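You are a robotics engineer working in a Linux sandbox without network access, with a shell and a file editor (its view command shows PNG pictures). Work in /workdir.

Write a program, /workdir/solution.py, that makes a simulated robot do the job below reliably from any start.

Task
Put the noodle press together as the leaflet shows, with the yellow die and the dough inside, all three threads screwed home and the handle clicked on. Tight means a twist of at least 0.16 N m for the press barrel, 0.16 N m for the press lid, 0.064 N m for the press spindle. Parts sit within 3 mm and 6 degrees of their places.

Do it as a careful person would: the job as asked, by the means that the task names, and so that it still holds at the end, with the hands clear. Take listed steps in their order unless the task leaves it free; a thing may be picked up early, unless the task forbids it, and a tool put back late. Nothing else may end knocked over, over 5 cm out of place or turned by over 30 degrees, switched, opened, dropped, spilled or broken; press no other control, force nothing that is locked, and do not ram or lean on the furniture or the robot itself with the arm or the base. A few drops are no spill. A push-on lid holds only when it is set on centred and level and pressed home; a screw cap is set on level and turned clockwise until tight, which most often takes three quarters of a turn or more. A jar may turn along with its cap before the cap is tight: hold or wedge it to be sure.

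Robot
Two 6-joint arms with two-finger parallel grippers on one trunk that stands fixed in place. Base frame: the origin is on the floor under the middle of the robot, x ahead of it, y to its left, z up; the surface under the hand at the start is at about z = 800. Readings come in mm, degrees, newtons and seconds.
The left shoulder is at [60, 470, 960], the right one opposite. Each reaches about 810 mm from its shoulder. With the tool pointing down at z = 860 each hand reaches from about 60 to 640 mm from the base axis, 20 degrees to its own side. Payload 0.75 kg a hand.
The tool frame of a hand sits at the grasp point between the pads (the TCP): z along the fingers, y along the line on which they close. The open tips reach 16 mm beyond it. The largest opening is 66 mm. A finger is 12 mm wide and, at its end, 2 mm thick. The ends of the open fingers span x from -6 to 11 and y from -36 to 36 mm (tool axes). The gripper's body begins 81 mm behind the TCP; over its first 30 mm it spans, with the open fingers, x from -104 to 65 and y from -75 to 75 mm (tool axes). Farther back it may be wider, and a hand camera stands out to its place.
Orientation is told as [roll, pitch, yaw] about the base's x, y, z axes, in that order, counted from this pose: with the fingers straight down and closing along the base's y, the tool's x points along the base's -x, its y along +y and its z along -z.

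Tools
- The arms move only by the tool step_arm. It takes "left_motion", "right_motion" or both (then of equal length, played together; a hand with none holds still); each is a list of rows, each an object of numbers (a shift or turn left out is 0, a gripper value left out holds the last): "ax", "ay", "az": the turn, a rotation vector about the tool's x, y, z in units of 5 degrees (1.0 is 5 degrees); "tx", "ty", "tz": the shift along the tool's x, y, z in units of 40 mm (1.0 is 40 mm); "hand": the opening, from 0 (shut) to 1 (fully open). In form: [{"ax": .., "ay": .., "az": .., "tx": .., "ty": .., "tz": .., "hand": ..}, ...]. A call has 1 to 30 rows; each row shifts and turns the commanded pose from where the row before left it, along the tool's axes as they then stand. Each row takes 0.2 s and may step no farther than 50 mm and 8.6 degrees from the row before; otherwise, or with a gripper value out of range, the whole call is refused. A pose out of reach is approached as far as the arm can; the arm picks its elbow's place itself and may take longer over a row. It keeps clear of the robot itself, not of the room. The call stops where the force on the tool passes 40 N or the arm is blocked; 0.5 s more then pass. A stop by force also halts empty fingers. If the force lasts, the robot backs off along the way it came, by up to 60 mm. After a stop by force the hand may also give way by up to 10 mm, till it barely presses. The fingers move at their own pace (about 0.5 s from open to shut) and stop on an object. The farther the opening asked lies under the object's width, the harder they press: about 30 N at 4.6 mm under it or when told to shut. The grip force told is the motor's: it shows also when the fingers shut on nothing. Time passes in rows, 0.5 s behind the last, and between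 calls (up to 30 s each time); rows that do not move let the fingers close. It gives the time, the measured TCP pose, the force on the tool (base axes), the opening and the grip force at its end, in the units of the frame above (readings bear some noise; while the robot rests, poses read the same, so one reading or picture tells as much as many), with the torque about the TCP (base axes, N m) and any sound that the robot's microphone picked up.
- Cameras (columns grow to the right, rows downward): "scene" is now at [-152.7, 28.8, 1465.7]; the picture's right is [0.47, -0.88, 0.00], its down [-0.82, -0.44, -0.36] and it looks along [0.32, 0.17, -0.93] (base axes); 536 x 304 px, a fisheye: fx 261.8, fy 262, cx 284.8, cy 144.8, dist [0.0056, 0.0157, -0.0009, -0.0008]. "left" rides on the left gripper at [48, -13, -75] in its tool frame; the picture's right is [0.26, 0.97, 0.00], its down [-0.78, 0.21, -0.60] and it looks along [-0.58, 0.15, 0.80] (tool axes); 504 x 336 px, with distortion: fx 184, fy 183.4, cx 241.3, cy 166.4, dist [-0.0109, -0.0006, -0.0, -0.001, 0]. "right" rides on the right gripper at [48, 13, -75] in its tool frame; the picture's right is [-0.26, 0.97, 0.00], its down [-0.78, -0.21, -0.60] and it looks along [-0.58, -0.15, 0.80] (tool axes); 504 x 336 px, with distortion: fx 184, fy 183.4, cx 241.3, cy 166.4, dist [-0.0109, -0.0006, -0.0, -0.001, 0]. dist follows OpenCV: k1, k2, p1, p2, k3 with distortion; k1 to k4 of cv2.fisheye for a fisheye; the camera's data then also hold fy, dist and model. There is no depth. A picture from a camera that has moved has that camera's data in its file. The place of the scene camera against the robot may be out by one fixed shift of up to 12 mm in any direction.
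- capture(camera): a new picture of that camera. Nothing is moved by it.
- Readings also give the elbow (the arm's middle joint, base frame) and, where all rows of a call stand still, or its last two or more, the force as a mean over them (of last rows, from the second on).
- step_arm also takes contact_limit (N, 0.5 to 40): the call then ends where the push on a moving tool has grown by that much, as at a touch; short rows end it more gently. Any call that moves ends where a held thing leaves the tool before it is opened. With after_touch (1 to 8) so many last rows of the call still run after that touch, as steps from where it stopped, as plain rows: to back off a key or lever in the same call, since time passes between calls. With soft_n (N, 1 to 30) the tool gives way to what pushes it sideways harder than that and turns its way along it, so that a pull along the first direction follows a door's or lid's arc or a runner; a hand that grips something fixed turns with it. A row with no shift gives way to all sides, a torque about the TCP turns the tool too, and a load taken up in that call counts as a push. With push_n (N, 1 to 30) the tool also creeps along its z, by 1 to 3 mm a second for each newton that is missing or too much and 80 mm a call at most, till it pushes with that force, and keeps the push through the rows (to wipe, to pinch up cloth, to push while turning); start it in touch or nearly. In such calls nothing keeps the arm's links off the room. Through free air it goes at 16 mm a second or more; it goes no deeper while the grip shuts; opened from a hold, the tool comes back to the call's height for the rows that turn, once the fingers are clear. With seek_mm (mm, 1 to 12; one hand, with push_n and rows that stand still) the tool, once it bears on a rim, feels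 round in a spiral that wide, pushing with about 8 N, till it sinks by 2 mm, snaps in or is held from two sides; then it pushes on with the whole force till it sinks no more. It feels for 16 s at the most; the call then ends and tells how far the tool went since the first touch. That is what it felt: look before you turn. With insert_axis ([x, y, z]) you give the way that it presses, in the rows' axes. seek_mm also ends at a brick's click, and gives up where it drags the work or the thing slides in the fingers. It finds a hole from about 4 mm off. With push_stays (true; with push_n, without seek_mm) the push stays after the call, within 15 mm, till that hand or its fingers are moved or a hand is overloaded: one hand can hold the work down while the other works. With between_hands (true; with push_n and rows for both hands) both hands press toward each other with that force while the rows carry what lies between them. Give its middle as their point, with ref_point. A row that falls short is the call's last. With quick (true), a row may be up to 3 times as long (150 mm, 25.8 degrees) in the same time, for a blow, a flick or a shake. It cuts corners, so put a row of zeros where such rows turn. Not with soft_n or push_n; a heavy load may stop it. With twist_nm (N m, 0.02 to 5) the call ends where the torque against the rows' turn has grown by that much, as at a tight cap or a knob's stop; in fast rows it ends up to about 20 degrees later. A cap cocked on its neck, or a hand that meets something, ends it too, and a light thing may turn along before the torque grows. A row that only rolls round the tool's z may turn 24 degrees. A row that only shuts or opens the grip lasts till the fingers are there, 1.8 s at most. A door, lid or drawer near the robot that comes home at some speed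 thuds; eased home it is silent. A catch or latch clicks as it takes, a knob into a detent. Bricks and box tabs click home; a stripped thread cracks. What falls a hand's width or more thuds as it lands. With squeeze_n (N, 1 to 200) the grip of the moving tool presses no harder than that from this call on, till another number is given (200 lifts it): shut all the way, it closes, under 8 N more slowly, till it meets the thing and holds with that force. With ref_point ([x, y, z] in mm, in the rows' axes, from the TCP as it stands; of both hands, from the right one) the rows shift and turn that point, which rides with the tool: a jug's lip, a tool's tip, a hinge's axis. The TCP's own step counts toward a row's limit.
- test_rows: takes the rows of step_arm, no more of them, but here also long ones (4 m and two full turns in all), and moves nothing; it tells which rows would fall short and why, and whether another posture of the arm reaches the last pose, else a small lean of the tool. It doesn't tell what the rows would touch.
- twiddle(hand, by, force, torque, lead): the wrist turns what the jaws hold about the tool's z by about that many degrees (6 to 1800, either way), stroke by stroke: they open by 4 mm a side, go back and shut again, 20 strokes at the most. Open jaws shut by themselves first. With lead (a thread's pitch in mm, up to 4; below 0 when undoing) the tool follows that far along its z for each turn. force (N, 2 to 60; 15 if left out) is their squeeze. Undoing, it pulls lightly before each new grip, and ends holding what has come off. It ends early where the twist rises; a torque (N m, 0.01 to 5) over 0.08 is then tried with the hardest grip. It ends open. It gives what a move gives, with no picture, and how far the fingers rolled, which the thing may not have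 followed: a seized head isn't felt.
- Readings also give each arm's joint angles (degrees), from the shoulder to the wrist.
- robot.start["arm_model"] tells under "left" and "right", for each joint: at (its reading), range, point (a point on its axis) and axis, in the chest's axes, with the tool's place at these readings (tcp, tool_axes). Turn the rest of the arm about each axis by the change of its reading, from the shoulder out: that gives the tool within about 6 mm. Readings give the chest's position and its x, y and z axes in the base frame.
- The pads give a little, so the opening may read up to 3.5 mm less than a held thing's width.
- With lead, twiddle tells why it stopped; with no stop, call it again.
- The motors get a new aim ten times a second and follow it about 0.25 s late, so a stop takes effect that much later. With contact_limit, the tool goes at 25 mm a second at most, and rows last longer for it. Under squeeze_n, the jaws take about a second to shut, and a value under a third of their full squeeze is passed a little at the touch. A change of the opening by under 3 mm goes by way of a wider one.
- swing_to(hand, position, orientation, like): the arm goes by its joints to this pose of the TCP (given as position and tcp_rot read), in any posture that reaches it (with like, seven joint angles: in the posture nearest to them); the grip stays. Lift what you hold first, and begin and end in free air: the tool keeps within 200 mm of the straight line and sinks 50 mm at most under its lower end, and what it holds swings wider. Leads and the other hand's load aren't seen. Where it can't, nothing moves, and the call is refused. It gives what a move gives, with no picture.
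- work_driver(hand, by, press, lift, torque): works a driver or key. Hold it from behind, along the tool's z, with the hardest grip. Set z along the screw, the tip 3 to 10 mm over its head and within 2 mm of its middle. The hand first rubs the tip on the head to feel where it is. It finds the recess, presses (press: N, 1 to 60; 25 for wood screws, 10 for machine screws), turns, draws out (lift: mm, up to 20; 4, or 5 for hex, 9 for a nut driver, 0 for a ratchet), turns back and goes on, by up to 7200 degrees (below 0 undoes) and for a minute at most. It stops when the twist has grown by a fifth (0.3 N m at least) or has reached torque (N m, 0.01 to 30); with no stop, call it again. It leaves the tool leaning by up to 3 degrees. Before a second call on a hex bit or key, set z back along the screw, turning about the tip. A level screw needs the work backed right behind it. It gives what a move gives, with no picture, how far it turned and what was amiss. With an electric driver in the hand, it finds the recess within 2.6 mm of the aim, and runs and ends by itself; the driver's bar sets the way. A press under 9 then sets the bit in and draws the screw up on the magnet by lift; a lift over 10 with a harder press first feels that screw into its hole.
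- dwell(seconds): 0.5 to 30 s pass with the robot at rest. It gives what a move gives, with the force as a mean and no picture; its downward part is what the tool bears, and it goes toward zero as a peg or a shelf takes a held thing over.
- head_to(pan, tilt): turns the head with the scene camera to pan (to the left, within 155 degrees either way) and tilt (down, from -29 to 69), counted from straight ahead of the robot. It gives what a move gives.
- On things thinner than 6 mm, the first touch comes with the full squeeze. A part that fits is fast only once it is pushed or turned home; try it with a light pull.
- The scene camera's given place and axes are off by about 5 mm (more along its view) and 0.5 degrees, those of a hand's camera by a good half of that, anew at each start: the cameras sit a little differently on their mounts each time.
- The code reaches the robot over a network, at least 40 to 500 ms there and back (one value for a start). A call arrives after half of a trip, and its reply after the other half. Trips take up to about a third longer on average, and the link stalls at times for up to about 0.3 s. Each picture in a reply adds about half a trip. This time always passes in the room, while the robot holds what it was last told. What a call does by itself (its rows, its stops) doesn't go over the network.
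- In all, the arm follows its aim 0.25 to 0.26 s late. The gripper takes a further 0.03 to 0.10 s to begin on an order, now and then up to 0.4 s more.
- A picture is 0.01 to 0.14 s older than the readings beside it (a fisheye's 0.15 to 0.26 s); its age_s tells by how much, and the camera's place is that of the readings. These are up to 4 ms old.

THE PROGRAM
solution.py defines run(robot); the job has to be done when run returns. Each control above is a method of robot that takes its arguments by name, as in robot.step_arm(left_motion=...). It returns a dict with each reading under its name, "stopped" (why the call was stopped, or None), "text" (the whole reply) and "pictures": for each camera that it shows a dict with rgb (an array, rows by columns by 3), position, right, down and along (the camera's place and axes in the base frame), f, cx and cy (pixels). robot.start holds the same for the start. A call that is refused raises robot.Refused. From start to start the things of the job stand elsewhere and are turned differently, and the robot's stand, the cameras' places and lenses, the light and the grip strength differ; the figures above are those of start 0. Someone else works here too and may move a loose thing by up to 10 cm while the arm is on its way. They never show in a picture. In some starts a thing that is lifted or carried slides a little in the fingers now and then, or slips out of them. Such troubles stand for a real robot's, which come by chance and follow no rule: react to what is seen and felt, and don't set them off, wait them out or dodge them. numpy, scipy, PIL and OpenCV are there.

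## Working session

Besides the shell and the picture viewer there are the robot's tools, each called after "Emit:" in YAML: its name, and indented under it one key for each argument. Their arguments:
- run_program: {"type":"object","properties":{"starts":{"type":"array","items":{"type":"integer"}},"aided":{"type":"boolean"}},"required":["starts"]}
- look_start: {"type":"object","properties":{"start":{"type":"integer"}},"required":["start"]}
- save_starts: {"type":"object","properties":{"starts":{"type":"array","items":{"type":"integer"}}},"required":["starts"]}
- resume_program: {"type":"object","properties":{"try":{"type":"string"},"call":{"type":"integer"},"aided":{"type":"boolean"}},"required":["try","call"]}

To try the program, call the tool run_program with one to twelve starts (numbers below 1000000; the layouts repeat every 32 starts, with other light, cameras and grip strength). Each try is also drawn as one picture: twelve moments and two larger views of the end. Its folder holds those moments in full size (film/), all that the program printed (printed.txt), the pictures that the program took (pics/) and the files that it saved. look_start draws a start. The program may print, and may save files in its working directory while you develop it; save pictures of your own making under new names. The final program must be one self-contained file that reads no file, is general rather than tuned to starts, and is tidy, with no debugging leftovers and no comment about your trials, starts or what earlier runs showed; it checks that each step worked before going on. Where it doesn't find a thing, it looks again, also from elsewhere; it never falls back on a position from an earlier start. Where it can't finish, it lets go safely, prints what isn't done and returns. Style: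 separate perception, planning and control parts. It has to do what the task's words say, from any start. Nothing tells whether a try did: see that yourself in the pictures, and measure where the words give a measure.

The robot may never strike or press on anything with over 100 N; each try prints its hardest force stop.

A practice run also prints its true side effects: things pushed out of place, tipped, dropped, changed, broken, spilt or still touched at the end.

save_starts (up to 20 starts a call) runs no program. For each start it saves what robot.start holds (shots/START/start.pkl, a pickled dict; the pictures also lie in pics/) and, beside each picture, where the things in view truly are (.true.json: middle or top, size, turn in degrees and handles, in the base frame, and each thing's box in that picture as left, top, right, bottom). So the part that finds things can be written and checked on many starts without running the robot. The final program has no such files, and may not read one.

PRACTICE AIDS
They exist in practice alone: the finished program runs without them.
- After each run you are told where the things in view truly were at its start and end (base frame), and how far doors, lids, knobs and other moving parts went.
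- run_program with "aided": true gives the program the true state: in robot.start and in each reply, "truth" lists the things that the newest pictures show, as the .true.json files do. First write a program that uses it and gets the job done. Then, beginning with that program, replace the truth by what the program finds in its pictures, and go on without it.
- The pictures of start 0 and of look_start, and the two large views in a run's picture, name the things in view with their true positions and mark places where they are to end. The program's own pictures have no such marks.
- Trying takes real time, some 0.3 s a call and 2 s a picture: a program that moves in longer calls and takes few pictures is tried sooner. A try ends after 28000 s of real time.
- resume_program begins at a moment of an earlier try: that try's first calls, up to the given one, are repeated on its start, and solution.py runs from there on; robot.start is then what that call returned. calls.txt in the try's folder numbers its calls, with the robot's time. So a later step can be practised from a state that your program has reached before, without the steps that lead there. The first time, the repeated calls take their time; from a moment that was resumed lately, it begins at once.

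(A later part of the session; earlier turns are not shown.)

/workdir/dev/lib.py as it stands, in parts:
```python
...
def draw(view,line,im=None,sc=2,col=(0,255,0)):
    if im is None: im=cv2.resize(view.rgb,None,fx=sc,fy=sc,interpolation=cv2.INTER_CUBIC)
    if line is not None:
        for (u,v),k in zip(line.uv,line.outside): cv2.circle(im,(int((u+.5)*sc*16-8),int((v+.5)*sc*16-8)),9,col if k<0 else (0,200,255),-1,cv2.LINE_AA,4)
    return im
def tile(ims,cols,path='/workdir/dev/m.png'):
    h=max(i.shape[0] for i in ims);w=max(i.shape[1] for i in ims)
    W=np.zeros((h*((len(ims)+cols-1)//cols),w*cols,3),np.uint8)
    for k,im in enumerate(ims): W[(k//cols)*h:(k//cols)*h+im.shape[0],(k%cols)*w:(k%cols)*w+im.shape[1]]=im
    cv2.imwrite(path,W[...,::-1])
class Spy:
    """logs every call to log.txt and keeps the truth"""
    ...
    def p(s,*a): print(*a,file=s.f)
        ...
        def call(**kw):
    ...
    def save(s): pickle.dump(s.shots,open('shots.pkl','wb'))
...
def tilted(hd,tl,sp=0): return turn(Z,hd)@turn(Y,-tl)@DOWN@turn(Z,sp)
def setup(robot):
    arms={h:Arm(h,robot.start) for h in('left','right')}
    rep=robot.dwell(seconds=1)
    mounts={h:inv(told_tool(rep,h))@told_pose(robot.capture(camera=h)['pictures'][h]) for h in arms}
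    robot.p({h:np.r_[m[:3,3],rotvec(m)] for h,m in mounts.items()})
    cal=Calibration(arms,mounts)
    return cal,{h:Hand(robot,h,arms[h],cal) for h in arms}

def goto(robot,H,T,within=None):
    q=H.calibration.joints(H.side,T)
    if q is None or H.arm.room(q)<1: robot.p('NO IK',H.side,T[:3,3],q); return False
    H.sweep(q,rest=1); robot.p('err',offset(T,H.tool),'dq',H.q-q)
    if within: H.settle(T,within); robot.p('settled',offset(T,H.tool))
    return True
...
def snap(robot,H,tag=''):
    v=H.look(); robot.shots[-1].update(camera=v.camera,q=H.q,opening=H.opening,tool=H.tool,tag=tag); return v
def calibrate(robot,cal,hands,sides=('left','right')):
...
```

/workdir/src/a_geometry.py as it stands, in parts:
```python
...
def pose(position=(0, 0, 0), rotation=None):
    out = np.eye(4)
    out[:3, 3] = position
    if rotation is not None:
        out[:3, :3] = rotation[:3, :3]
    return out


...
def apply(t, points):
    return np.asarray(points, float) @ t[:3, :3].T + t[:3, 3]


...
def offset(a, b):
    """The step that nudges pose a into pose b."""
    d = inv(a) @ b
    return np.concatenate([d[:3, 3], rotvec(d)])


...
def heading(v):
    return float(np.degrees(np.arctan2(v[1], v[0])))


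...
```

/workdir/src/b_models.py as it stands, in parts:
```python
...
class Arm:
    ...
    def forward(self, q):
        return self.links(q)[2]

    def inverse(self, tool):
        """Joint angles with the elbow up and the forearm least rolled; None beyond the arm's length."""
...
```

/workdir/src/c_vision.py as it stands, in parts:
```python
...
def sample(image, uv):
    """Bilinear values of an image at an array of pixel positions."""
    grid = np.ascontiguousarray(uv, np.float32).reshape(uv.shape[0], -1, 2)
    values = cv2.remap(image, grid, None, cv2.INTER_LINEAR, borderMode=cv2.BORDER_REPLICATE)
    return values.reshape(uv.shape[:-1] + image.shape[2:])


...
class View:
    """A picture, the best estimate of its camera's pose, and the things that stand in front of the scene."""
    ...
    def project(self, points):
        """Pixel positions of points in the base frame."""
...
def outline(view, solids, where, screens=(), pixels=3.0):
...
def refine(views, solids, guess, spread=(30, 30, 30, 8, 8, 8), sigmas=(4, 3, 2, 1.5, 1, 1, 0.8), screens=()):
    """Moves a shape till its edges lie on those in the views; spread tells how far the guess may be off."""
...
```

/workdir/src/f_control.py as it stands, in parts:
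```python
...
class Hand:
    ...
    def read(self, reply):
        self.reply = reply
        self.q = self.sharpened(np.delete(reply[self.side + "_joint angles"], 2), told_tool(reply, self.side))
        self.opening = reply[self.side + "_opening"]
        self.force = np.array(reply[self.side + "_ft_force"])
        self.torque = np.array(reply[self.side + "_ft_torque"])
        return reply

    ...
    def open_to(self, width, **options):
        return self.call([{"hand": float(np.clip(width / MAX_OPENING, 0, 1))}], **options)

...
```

View /workdir/dev/m.png

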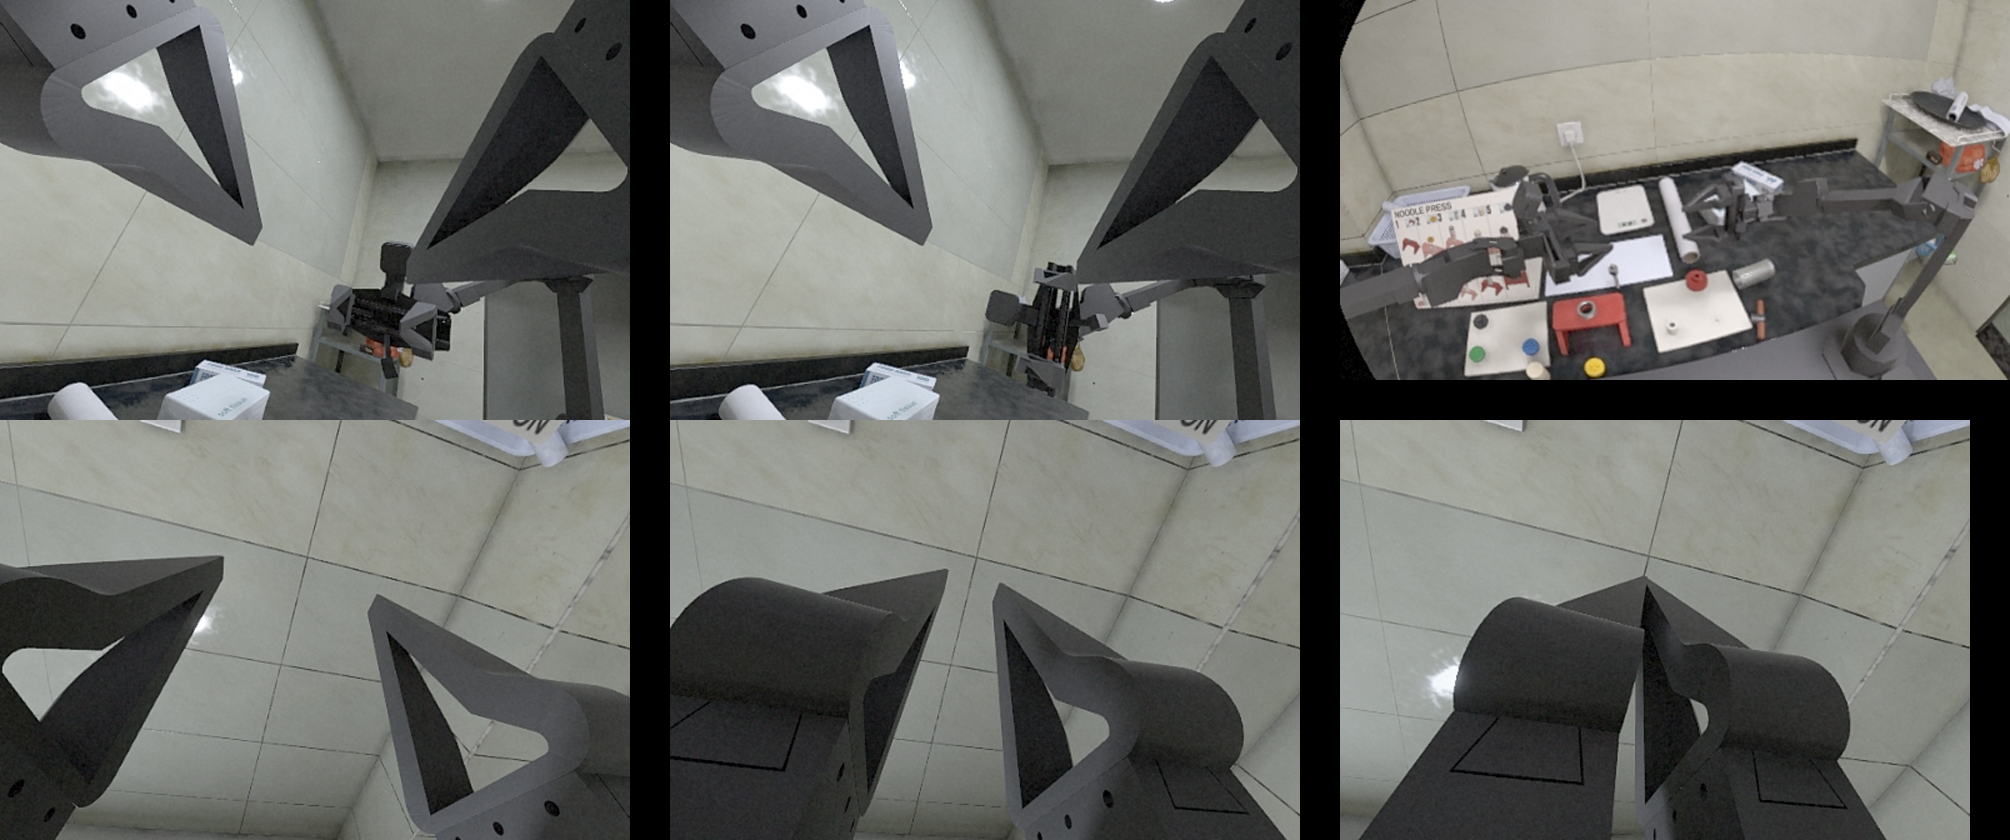

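```bash
cd /workdir; cat > solution.py <<'E'
import sys; sys.path.insert(0,'/workdir/dev')
from lib import *
def run(robot):
    robot=Spy(robot)
    try: main(robot)
    finally: robot.save()
def main(robot):
    cal,hands=setup(robot); L,R=hands['left'],hands['right']; A=L.arm
    aim=np.delete(robot.start['arm_model']['left']['at'],2); rec=[]
    rng=np.random.default_rng(1)
    def to(q,rest=0,tag=''):
        nonlocal aim
        n=int(max(1,np.ceil(np.abs(q-aim).max()/4))); rows=[]
        for k in range(n): rows.append(row(offset(A.forward(aim+(q-aim)*k/n),A.forward(aim+(q-aim)*(k+1)/n))))
        r=L.call(rows+[STILL]*rest); aim=q.copy(); rec.append((tag,aim,L.q,L.force,L.torque,r['t']))
        robot.p(tag,'lag',aim-L.q)
    to(A.inverse(pose([330,400,1060],DOWN)))
    for P in ([330,130,985],[450,60,960]):
        q0=A.inverse(pose(P,tilted(heading(P-A.shoulder),0)))
        to(q0,tag='arrive')
        for k in range(2): to(q0,rest=4,tag='wait')
        for j in (1,2,4,0,3):
            for d in [.4,.8,1.2,1.6,2,1.6,1.2,.8,.4,0,-.4,-.8,-1.2,-1.6,0][:15 if j in(1,2,4) else 10]:
                q=q0.copy(); q[j]+=d*(1 if j in(1,2,4) else .5); to(q,tag=f'j{j} {d}')
        for k in range(14):
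            to(q0+rng.uniform(-2.5,2.5,6),tag='rand')
            if k%3==0: to(aim,rest=3,tag='wait')
    pickle.dump(rec,open('rec.pkl','wb'))
    L.wound[:]=0
    cal.state[:28]=[-1.06,-1.59,0.04,4.7,-1.81,-1.5,0.09,0.29,1.12,2.79,1.7,0.42,0.05,0.05,-0.19,-0.03,-0.77,-0.46,0.63,-2.72,0.03,0.18,-0.05,0.18,1.28,-0.05,-0.21,-0.2]
    goto(robot,L,pose([280,250,1100],DOWN))
    goto(robot,R,pose([430,-40,1100],tilted(90,90,0)))
    goto(robot,L,pose([300,-40,1130],tilted(-15,60,0)))
    for sp in (0,90,180,-90):
        goto(robot,R,pose([430,-40,1100],tilted(90,90,sp))); robot.dwell(seconds=.5); snap(robot,L,'gripper'); robot.shots[-1]['other']=R.tool
E
```

```text
(no output)
```

Emit:
run_program:
  starts: [9]

```text
start 9: the program crashed; ended at 152 s after 170 calls; force stops 0; side effects: none; picture: runs/008_start9/film.png
truly, at the start (base frame, mm): noodle press stand middle [335.0, 120.0, 841.0], turned -90.0 degrees; yellow noodle die middle [216.0, 126.0, 808.0], turned 136.0 degrees; dough log middle [210.0, 257.0, 825.0], turned -31.0 degrees; press piston middle [374.0, 436.0, 822.0], turned -164.0 degrees; press barrel middle [380.0, -312.0, 825.0], turned -172.0 degrees; press lid middle [405.0, -160.0, 825.0], turned 171.0 degrees; press spindle middle [448.0, 47.0, 846.0], turned -133.0 degrees; press handle middle [252.0, -273.0, 812.0], turned -21.0 degrees; white draining board middle [329.0, -137.0, 820.0], turned -88.0 degrees; blue noodle die middle [284.0, 280.0, 818.0], turned -86.0 degrees; white draining board middle [324.0, 358.0, 805.0], turned -86.0 degrees; large folded baking paper sheet middle [532.0, 75.0, 800.0], its own corners [[453.0, -105.0, 800.0], [453.0, -105.0, 800.0], [452.0, 255.0, 800.0], [452.0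, 255.0, 800.0]], 52% lying open; green noodle die middle [274.0, 429.0, 818.0], turned -86.0 degrees
truly, at the end (base frame, mm): noodle press stand middle [270.0, 129.0, 841.0], turned -88.0 degrees; yellow noodle die middle [216.0, 126.0, 808.0], turned 136.0 degrees; dough log middle [210.0, 257.0, 825.0], turned -31.0 degrees; press piston middle [374.0, 436.0, 822.0], turned -164.0 degrees; press barrel middle [380.0, -312.0, 825.0], turned -172.0 degrees; press lid middle [405.0, -160.0, 825.0], turned 171.0 degrees; press spindle middle [448.0, 47.0, 846.0], turned -133.0 degrees; press handle middle [252.0, -273.0, 812.0], turned -21.0 degrees; large folded baking paper sheet middle [532.0, 75.0, 800.0], its own corners [[453.0, -105.0, 800.0], [453.0, -105.0, 800.0], [452.0, 255.0, 800.0], [452.0, 255.0, 800.0]], 52% lying open; white draining board middle [329.0, -137.0, 820.0], turned -88.0 degrees; kitchen scale tare button middle [677.0, -59.0, 819.0], slid to -0.0 (shut 0.0, open 2.0); blue noodle die middle [284.0, 280.0, 818.0], turned -86.0 degrees; kettle switch middle [653.0, 283.0, 838.0], turned to 0.0 degrees (shut 0.0, open 14.0); unwrapped baking paper roll middle [665.0, -165.0, 825.0], turned 0.0 degrees; kitchen scale middle [760.0, 0.0, 809.0], turned -87.0 degrees; white draining board middle [324.0, 358.0, 805.0], turned -86.0 degrees
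truly, parts that move: kettle switch turns from 0 (shut) to 14 (open) degrees: 0 at the start, 0 to 0 on the way, 0 at the end; kettle lid turns from 0 (shut) to 82 (open) degrees: -0 at the start, -0 to -0 on the way, -0 at the end; kitchen scale tare button slides from 0 (shut) to 2 (open) mm: -0 at the start, -0 to -0 on the way, -0 at the end
Traceback (most recent call last):
  File "solution.py", line 5, in run
    try: main(robot)
         ~~~~^^^^^^^
  File "solution.py", line 26, in main
    to(q0+rng.uniform(-2.5,2.5,6),tag='rand')
    ~~^^^^^^^^^^^^^^^^^^^^^^^^^^^^^^^^^^^^^^^
  File "solution.py", line 15, in to
    r=L.call(rows+[STILL]*rest); aim=q.copy(); rec.append((tag,aim,L.q,L.force,L.torque,r['t']))
  File "/workdir/src/f_control.py", line 50, in call
    return self.read(self.robot.step_arm(**{self.side + "_motion": rows}, **options))
                     ~~~~~~~~~~~~~~~~~~~^^^^^^^^^^^^^^^^^^^^^^^^^^^^^^^^^^^^^^^^^^^^
  File "/workdir/dev/lib.py", line 26, in call
    rep=fn(**kw); s._note(rep)
Refused: row 1 steps farther than a row can; nothing moved
```

```bash
cd /workdir/dev; cat > t1.py <<'E'
from lib import *
run=sorted(glob.glob('../runs/*'))[-1]
rec=pickle.load(open(run+'/rec.pkl','rb'))
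prev=None;line=''
for tag,aim,q,F,T,t in rec:
    if tag[0]=='j':
        j=int(tag[1])
        if prev!=j: print('\nj',j,end=': '); q0=aim[j]-float(tag[3:])*(1 if j in(1,2,4) else .5)
        print(f'{aim[j]-q0:.1f}>{q[j]-q0:.2f}',end=' '); prev=j
    else:
        if prev is not None: print()
        prev=None; print(tag,'d',np.round(aim-pa,1) if tag=='rand' else '', 'lag',aim-q)
    pa=aim
S=pickle.load(open(run+'/shots.pkl','rb'))
g=lambda im:(255*(im/255.)**.5).astype(np.uint8)
ims=[]
for s in S:
    if s.get('tag')=='gripper':
        v=View(s['pic'],s['camera']); im=cv2.resize(g(v.rgb),None,fx=3,fy=3,interpolation=cv2.INTER_CUBIC)
        T=s['other']; ax=1 if abs((inv(T)@v.camera)[0,3])>abs((inv(T)@v.camera)[1,3]) else 0
        for z in range(-140,21,20):
            for w in range(-100,101,20):
                P=np.zeros(3);P[2]=z;P[ax]=w; u=v.project(apply(T,P))*3+1; cv2.circle(im,(int(u[0]),int(u[1])),2,(255,0,0) if w==0 or z==0 else (0,255,0),-1)
        ims.append(im[:760,330:1250])
tile(ims,2)
E
python3 t1.py | sed 's/  */ /g'
```

```text
Traceback (most recent call last):
  File "/workdir/dev/t1.py", line 3, in <module>
    rec=pickle.load(open(run+'/rec.pkl','rb'))
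                    ~~~~^^^^^^^^^^^^^^^^^^^^^
FileNotFoundError: [Errno 2] No such file or directory: '../runs/008_start9/rec.pkl'
```

View /workdir/dev/m.png

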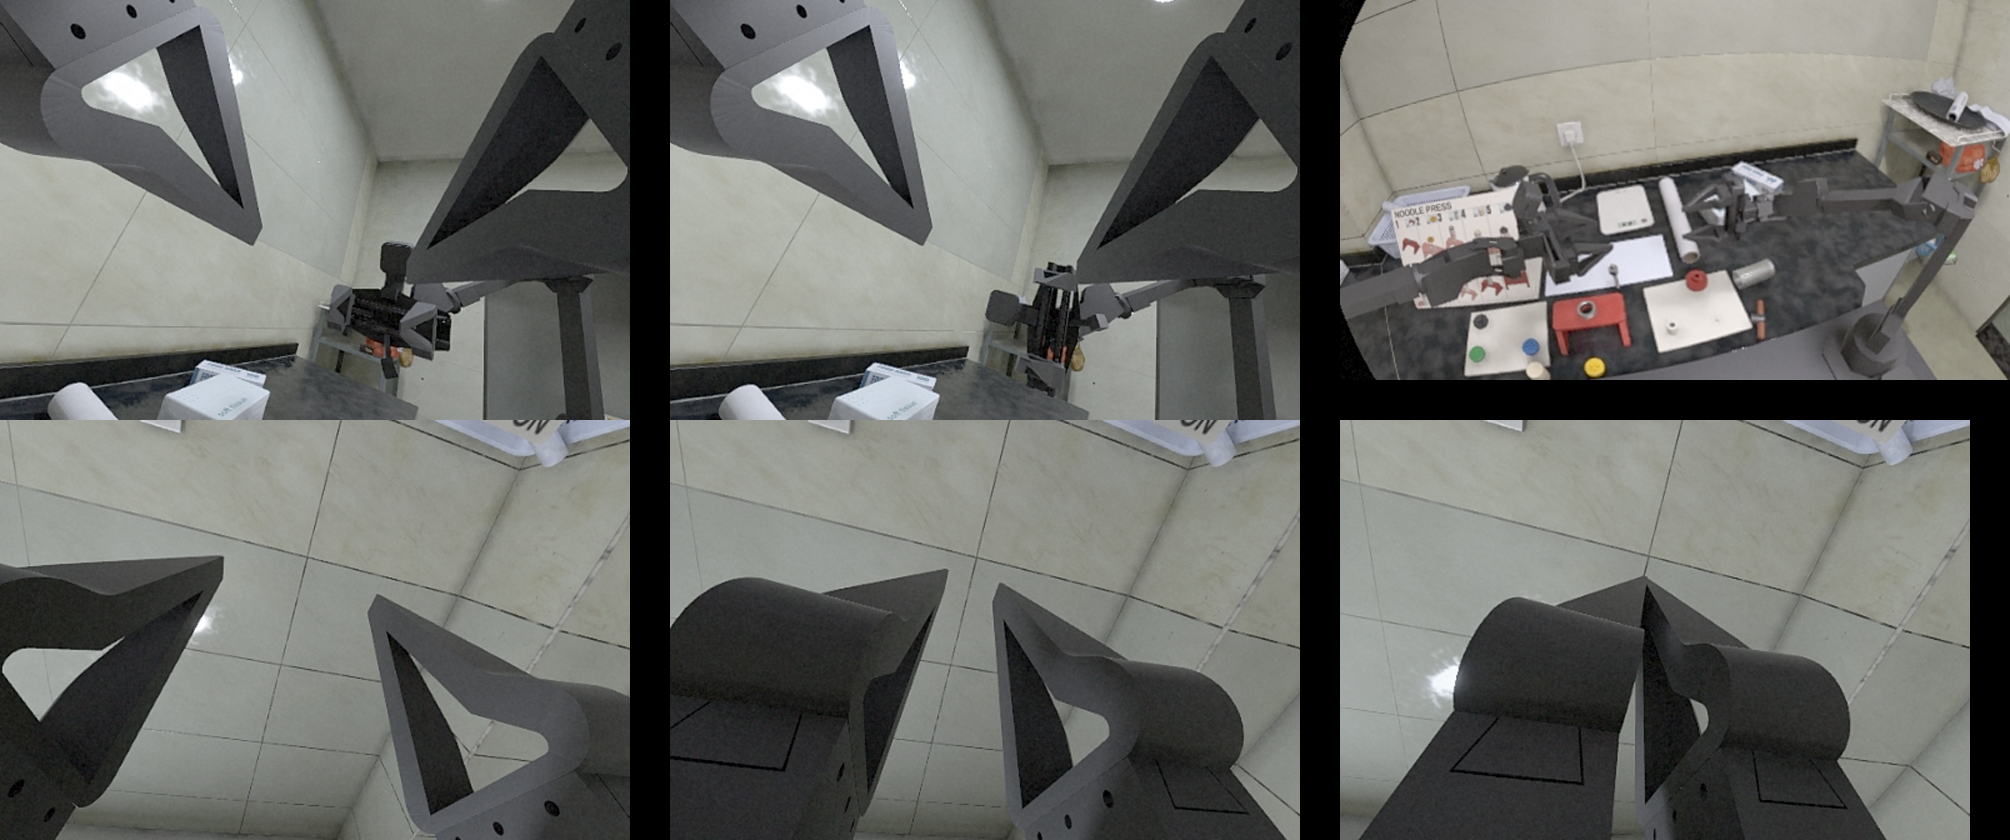

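```bash
cd /workdir/dev; cat > t1.py <<'E'
import re,numpy as np
np.set_printoptions(precision=2,suppress=True)
prev=None
for l in open('../runs/008_start9/log.txt'):
    if 'lag' not in l: continue
    tag,v=l.split(' lag '); v=np.array(v.strip()[1:-1].split(),float)
    if tag[:1]=='j':
        j=int(tag[1]); d=float(tag[3:])*(1 if j in(1,2,4) else .5)
        if prev!=j: print('\nj',j,end=': ')
        print(f'{d:.1f}>{d-v[j]:.2f}',end=' '); prev=j
    else:
        if prev is not None: print()
        prev=None; print(tag,v)
E
python3 t1.py | sed 's/  */ /g'
```

```text
 [ 0.31 -0.54 0.43 -0.52 -0.28 0.12]
arrive [-0.19 0.44 -0.49 -0.1 -0.14 -0.42]
wait [-0.18 0.32 -0.31 -0.1 -0.11 -0.12]
wait [-0.23 0.28 -0.23 -0. -0.15 -0.18]

j 1: 0.4>0.14 0.8>0.34 1.2>0.70 1.6>1.24 2.0>1.86 1.6>1.82 1.2>1.83 0.8>1.82 0.4>1.59 0.0>1.12 -0.4>0.86 -0.8>0.45 -1.2>-0.12 -1.6>-0.36 0.0>-0.48 
j 2: 0.4>0.08 0.8>0.54 1.2>0.77 1.6>1.29 2.0>1.44 1.6>1.60 1.2>1.56 0.8>1.51 0.4>0.74 0.0>0.32 -0.4>-0.10 -0.8>-0.49 -1.2>-0.91 -1.6>-1.30 0.0>-0.56 
j 4: 0.4>0.18 0.8>0.85 1.2>0.85 1.6>1.65 2.0>1.64 1.6>1.62 1.2>1.62 0.8>1.30 0.4>0.90 0.0>0.52 -0.4>0.12 -0.8>-0.29 -1.2>-0.67 -1.6>-1.11 0.0>-0.43 
j 0: 0.2>0.15 0.4>0.11 0.6>0.36 0.8>0.87 1.0>0.96 0.8>0.96 0.6>0.97 0.4>0.54 0.2>0.17 0.0>0.10 
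j 3: 0.2>0.10 0.4>0.30 0.6>0.31 0.8>0.51 1.0>0.61 0.8>0.62 0.6>0.62 0.4>0.62 0.2>0.10 0.0>0.00 
rand [ 0. 0.4 -0.7 0.32 -0.18 -0.16]
wait [-0.02 0.35 -0.63 0.11 -0.1 -0.13]
rand [ 0.24 -1.03 0.44 -0.34 0.25 0.15]
rand [-0.04 0.38 -0.57 0.37 -0.29 -0.13]
rand [-0.08 -0.87 0.17 -0.1 0.42 0.29]
wait [-0.02 -0.88 0.28 0.11 0.25 0.11]
rand [ 0.12 0.41 -0.64 0.1 -0.28 0.08]
rand [-0.04 -1.12 -0.27 0.36 0.37 0.17]
rand [-0.05 0.53 -0.5 -0.08 0.07 0.05]
wait [-0.04 0.44 -0.46 0.02 0.1 0.04]
rand [-0.09 -0.93 0.76 0.23 -0.37 0.04]
rand [ 0.07 -0.05 0.2 0.17 -0.55 0.21]
rand [ 0.26 -1.61 1.09 0.29 -0.12 -0. ]
wait [ 0.22 -1.47 1. 0.29 -0.16 -0.03]
rand [ 0.02 -1.34 0.15 0.11 -0.39 -0.17]
rand [-0.35 -0.17 1.01 0.28 -0.88 -0.11]
rand [-0.04 -1.3 0.02 -0.33 0.02 -0.17]
wait [-0.02 -1.26 0.12 -0.23 -0.1 -0.16]
rand [-0.35 0.14 0.45 0.31 -0. -0.59]
arrive [-0.18 -0.69 1.65 0.2 -0.93 0.12]
wait [-0.18 -0.73 1.68 0.2 -0.95 0.12]
wait [-0.18 -0.78 1.79 0.2 -0.99 0.12]

j 1: 0.4>1.63 0.8>1.03 1.2>2.33 1.6>1.80 2.0>2.90 1.6>2.97 1.2>3.55 0.8>3.62 0.4>2.30 0.0>2.79 -0.4>2.58 -0.8>2.39 -1.2>1.23 -1.6>1.65 0.0>1.39 
j 2: 0.4>-1.52 0.8>-2.09 1.2>0.36 1.6>-0.24 2.0>0.41 1.6>0.27 1.2>-2.19 0.8>-1.33 0.4>-1.81 0.0>-2.98 -0.4>-3.63 -0.8>-3.67 -1.2>-4.36 -1.6>-5.84 0.0>-3.32 
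j 4: 0.4>2.96 0.8>2.05 1.2>2.96 1.6>2.79 2.0>3.78 1.6>4.11 1.2>3.48 0.8>3.06 0.4>4.05 0.0>2.45 -0.4>3.37 -0.8>1.04 -1.2>1.42 -1.6>0.26 0.0>1.70 
j 0: 0.2>0.08 0.4>0.35 0.6>0.59 0.8>0.76 1.0>0.95 0.8>0.95 0.6>0.95 0.4>0.66 0.2>0.43 0.0>0.14 
j 3: 0.2>0.00 0.4>0.10 0.6>0.11 0.8>0.61 1.0>0.72 0.8>0.72 0.6>0.72 0.4>0.62 0.2>0.62 0.0>0.20 
rand [-0.2 -3.95 4.19 -0.03 -2.41 -0.32]
wait [-0.19 -3.85 4.16 -0.02 -2.42 -0.22]
rand [-0.14 -3.64 4.86 -0.12 -2.44 0.19]
rand [ 0.18 -0.6 1.58 0.31 -0.38 -0.11]
rand [-0.3 -0.13 0.93 -0.14 -0.67 -0.24]
wait [-0.23 -0.14 0.88 -0.13 -0.64 -0.18]
rand [ 0.07 -2.22 0.89 -0.16 -1.34 -0.03]
rand [-0.17 -1.84 0.85 0.42 -0.1 -0.24]
rand [-0.12 -0.22 1.86 -0.05 -0.93 -0.01]
wait [-0.1 -0.23 1.49 -0.05 -0.66 -0. ]
```

```bash
cd /workdir/dev
cat > t1.py <<'E'
from lib import *
S=pickle.load(open('../runs/007_start9/shots.pkl','rb'))
P={'die':[216,126,800],'piston':[374+0,436,810],'spindle':[448,47,800],'dough':[210,257,800]}
ims=[]
for k in (27,29,31,32,33,34,35,37):
    s=S[k];n=s['tag'];v=View(s['pic'],s['camera']);g=pose(np.add(P[n],[15,-2,0] if n=='piston' else 0))
    f=refine([v],SHAPES[n],g,spread=(5,5,3,.5,.5,1)); print(n,f.score,offset(g,f.pose))
    c=v.project(apply(f.pose,[0,0,SHAPES[n][-1].z1/2])).astype(int); w=50
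    im=cv2.resize((255*(v.rgb/255.)**.7).astype(np.uint8),None,fx=4,fy=4,interpolation=cv2.INTER_CUBIC)
    if n=='spindle': w=60
    cr=lambda im:im[max(0,c[1]-w)*4:(c[1]+w)*4,(c[0]-50)*4:(c[0]+50)*4][::-1,::-1].copy()
    ims.append(cr(im)); 
    if k in(29,32,35,37): ims.append(cr(draw(v,outline(v,SHAPES[n],f.pose),im,4)))
tile(ims,4)
E
python3 t1.py
```

```text
die 0.7560244247815274 [ 2.81 -2.7  -0.38  0.09 -0.04 -0.  ]
die 0.6140507841183391 [ 3.62 -3.48  1.47 -0.54 -0.16 -0.  ]
piston 0.645043736100967 [-12.06  -2.6    5.12  -0.02  -0.3    0.  ]
piston 0.3187963801689752 [-6.47 -5.79  1.85  0.63 -0.21  0.  ]
spindle 0.7152153908976762 [ 1.34 -5.24 -4.42 -0.29  0.36  0.  ]
spindle 0.736171278660918 [ 1.26 -3.07 -2.99 -0.05  0.08  0.  ]
spindle 0.7239897800571722 [ 0.98 -3.3  -2.73 -0.03 -0.05  0.  ]
dough 0.6159492012700071 [ 3.5  -3.33 -0.72 -0.31  0.32  0.  ]
```

View /workdir/dev/m.png

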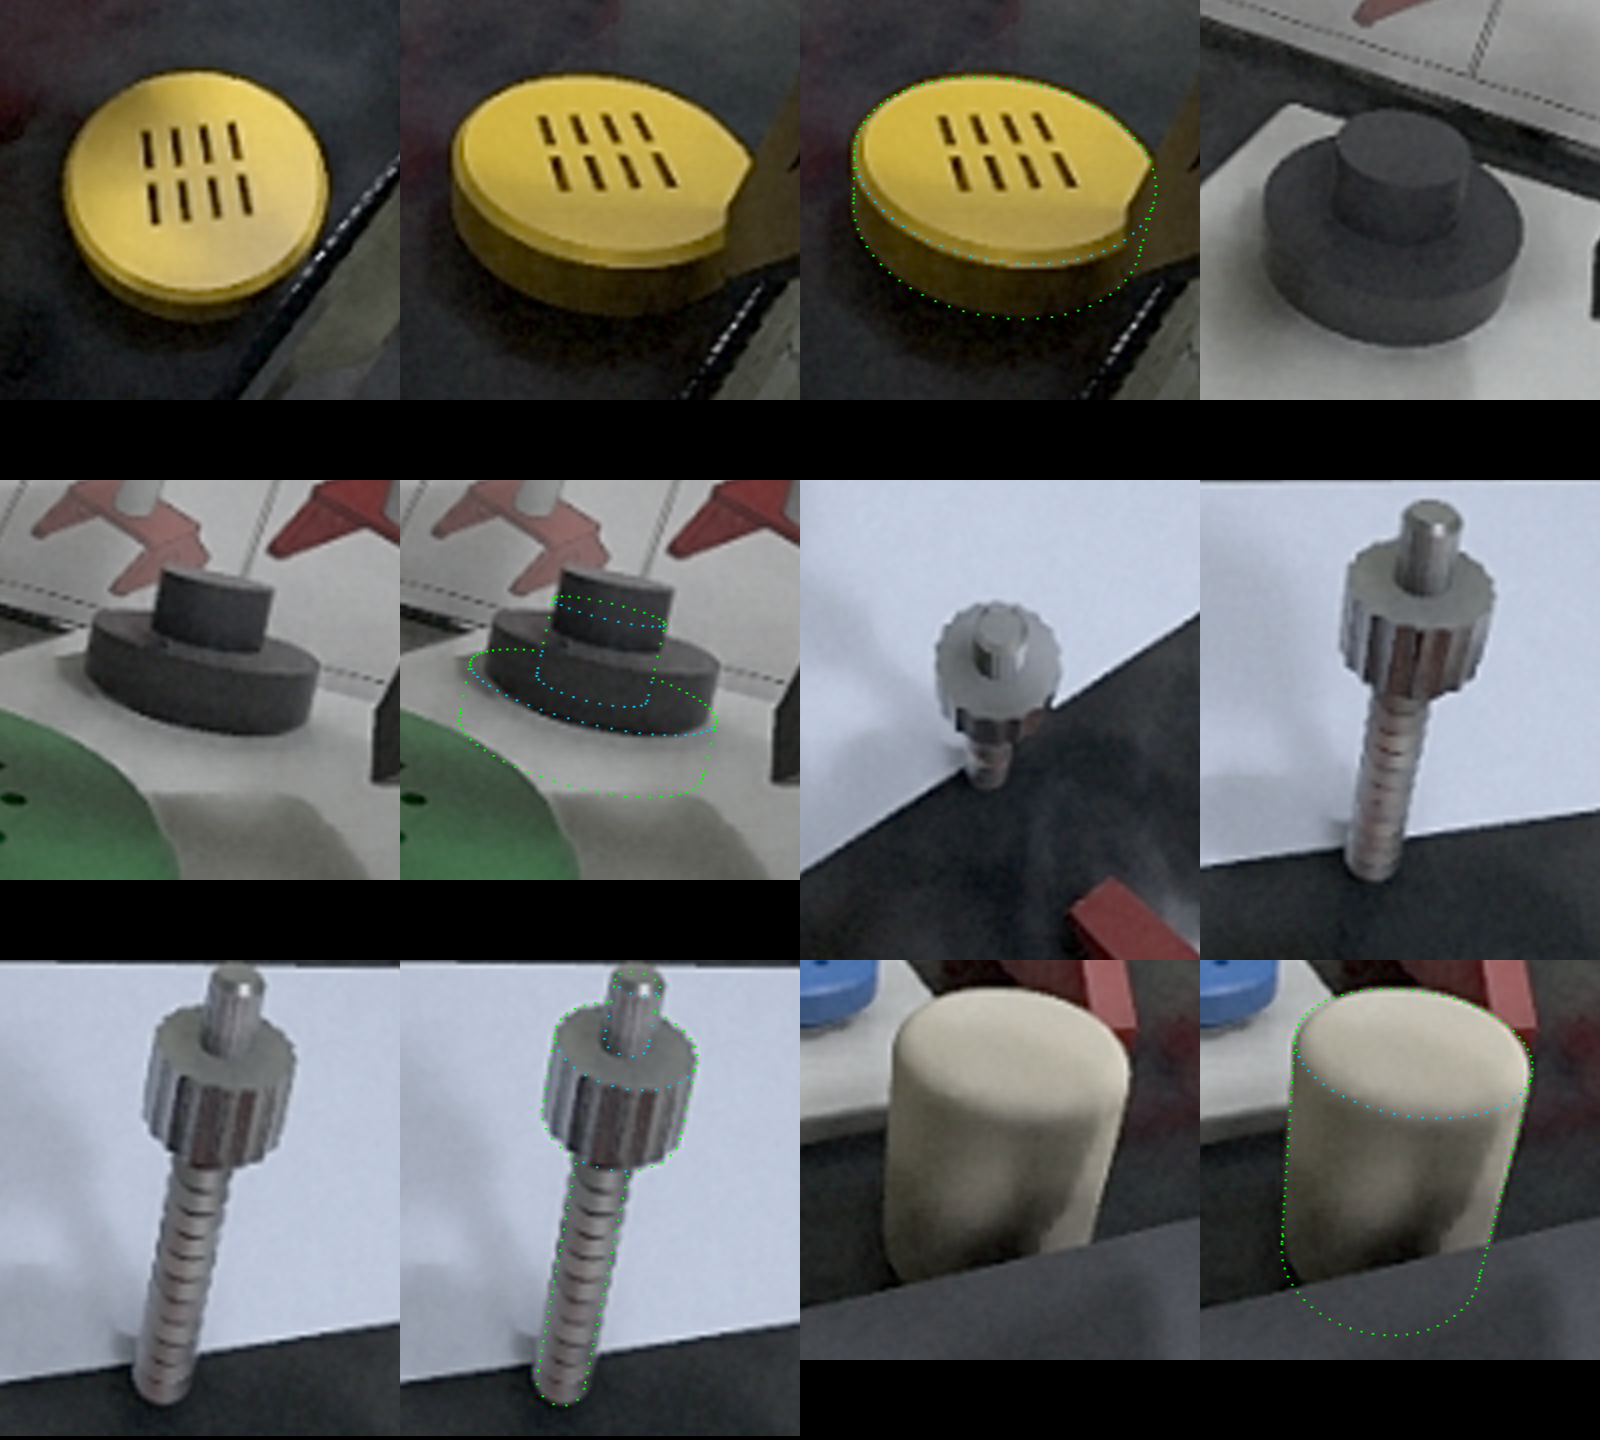

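```bash
cd /workdir; cat > solution.py <<'E'
import sys; sys.path.insert(0,'/workdir/dev')
from lib import *
def run(robot):
    robot=Spy(robot)
    try: main(robot)
    finally: robot.save()
def main(robot):
    cal,hands=setup(robot); L,R=hands['left'],hands['right']; A=L.arm
    cal.state[:28]=[-1.06,-1.59,0.04,4.7,-1.81,-1.5,0.09,0.29,1.12,2.79,1.7,0.42,0.05,0.05,-0.19,-0.03,-0.77,-0.46,0.63,-2.72,0.03,0.18,-0.05,0.18,1.28,-0.05,-0.21,-0.2]
    goto(robot,L,pose([280,350,1080],DOWN))
    goto(robot,R,pose([430,-200,1100],tilted(40,70,0)))
    goto(robot,R,pose([450,20,1100],tilted(90,90,0)))
    goto(robot,L,pose([335,-20,1125],tilted(-20,60,0)))
    for sp in (0,90,-90):
        goto(robot,R,pose([450,20,1100],tilted(90,90,sp))); R.read(robot.dwell(seconds=.5)); snap(robot,L,'gripper'); robot.shots[-1]['other']=R.tool
    goto(robot,R,pose([450,20,1100],tilted(90,90,0)))
    R.open_to(0); R.read(robot.dwell(seconds=.5)); snap(robot,L,'gripper'); robot.shots[-1]['other']=R.tool
E
```

```text
(no output)
```

Emit:
run_program:
  starts: [9]
  aided: true

```text
start 9: the program ran to its end; ended at 36 s after 20 calls; force stops 0; side effects: none; picture: runs/009_start9/film.png
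truly, at the start (base frame, mm): noodle press stand middle [335.0, 120.0, 841.0], turned -90.0 degrees; yellow noodle die middle [216.0, 126.0, 808.0], turned 136.0 degrees; dough log middle [210.0, 257.0, 825.0], turned -31.0 degrees; press piston middle [374.0, 436.0, 822.0], turned -164.0 degrees; press barrel middle [380.0, -312.0, 825.0], turned -172.0 degrees; press lid middle [405.0, -160.0, 825.0], turned 171.0 degrees; press spindle middle [448.0, 47.0, 846.0], turned -133.0 degrees; press handle middle [252.0, -273.0, 812.0], turned -21.0 degrees; white draining board middle [329.0, -137.0, 820.0], turned -88.0 degrees; blue noodle die middle [284.0, 280.0, 818.0], turned -86.0 degrees; white draining board middle [324.0, 358.0, 805.0], turned -86.0 degrees; large folded baking paper sheet middle [532.0, 75.0, 800.0], its own corners [[453.0, -105.0, 800.0], [453.0, -105.0, 800.0], [452.0, 255.0, 800.0], [452.0, 255.0, 800.0]], 52% lying open; green noodle die middle [274.0, 429.0, 818.0], turned -86.0 degrees
truly, at the end (base frame, mm): noodle press stand middle [335.0, 120.0, 841.0], turned -90.0 degrees; yellow noodle die middle [216.0, 126.0, 808.0], turned 136.0 degrees; dough log middle [210.0, 257.0, 825.0], turned -31.0 degrees; press piston middle [374.0, 436.0, 822.0], turned -164.0 degrees; press barrel middle [380.0, -312.0, 825.0], turned -172.0 degrees; press lid middle [405.0, -160.0, 825.0], turned 171.0 degrees; press spindle middle [448.0, 47.0, 846.0], turned -133.0 degrees; press handle middle [252.0, -273.0, 812.0], turned -21.0 degrees; large folded baking paper sheet middle [532.0, 75.0, 800.0], its own corners [[453.0, -105.0, 800.0], [453.0, -105.0, 800.0], [452.0, 255.0, 800.0], [452.0, 255.0, 800.0]], 52% lying open; white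 draining board middle [329.0, -137.0, 820.0], turned -88.0 degrees; kitchen scale tare button middle [677.0, -59.0, 819.0], slid to -0.0 (shut 0.0, open 2.0); unwrapped baking paper roll middle [665.0, -165.0, 825.0], turned 0.0 degrees; blue noodle die middle [284.0, 280.0, 818.0], turned -86.0 degrees; kettle switch middle [653.0, 283.0, 838.0], turned to 0.0 degrees (shut 0.0, open 14.0); kitchen scale middle [760.0, 0.0, 809.0], turned -87.0 degrees; kettle lid middle [751.0, 335.0, 1015.0], turned to -0.0 degrees (shut 0.0, open 82.0)
truly, parts that move: kitchen scale tare button slides from 0 (shut) to 2 (open) mm: -0 at the start, -0 to -0 on the way, -0 at the end; kettle switch turns from 0 (shut) to 14 (open) degrees: 0 at the start, 0 to 0 on the way, 0 at the end; kettle lid turns from 0 (shut) to 82 (open) degrees: -0 at the start, -0 to -0 on the way, -0 at the end
```

```bash
cd /workdir/dev; cat > t1.py <<'E'
from lib import *
run=sorted(glob.glob('../runs/*'))[-1]
S=pickle.load(open(run+'/shots.pkl','rb'))
g=lambda im:(255*(im/255.)**.45).astype(np.uint8)
ims=[]
for s in S:
    if s.get('tag')=='gripper':
        v=View(s['pic'],s['camera']); T=s['other']; e=(inv(T)@v.camera)[:3,3]; ax=1 if abs(e[0])>abs(e[1]) else 0; print(e,ax)
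        zz,ww=np.meshgrid(np.arange(-200,30,.3),np.arange(-115,115,.3)); P=np.zeros(zz.shape+(3,));P[...,2]=zz;P[...,ax]=ww
        im=sample(g(v.rgb),v.project(apply(T,P))).copy()
        for z in range(-200,21,20):
            for w in range(-100,101,20):
                cv2.circle(im,(int((z+200)/.3),int((w+115)/.3)),2,(255,0,0) if w==0 or z==0 else (0,255,0),-1)
        ims.append(im)
tile(ims,2)
E
python3 t1.py; grep 'NO IK\|reach' $(ls -d ../runs/* | tail -1)/log.txt | cut -c1-300
```

```text
[-25.36 203.69 -23.93] 0
[198.4   22.07 -19.39] 1
[-198.21  -20.71  -22.33] 1
[-18.06 198.76 -23.01] 0
```

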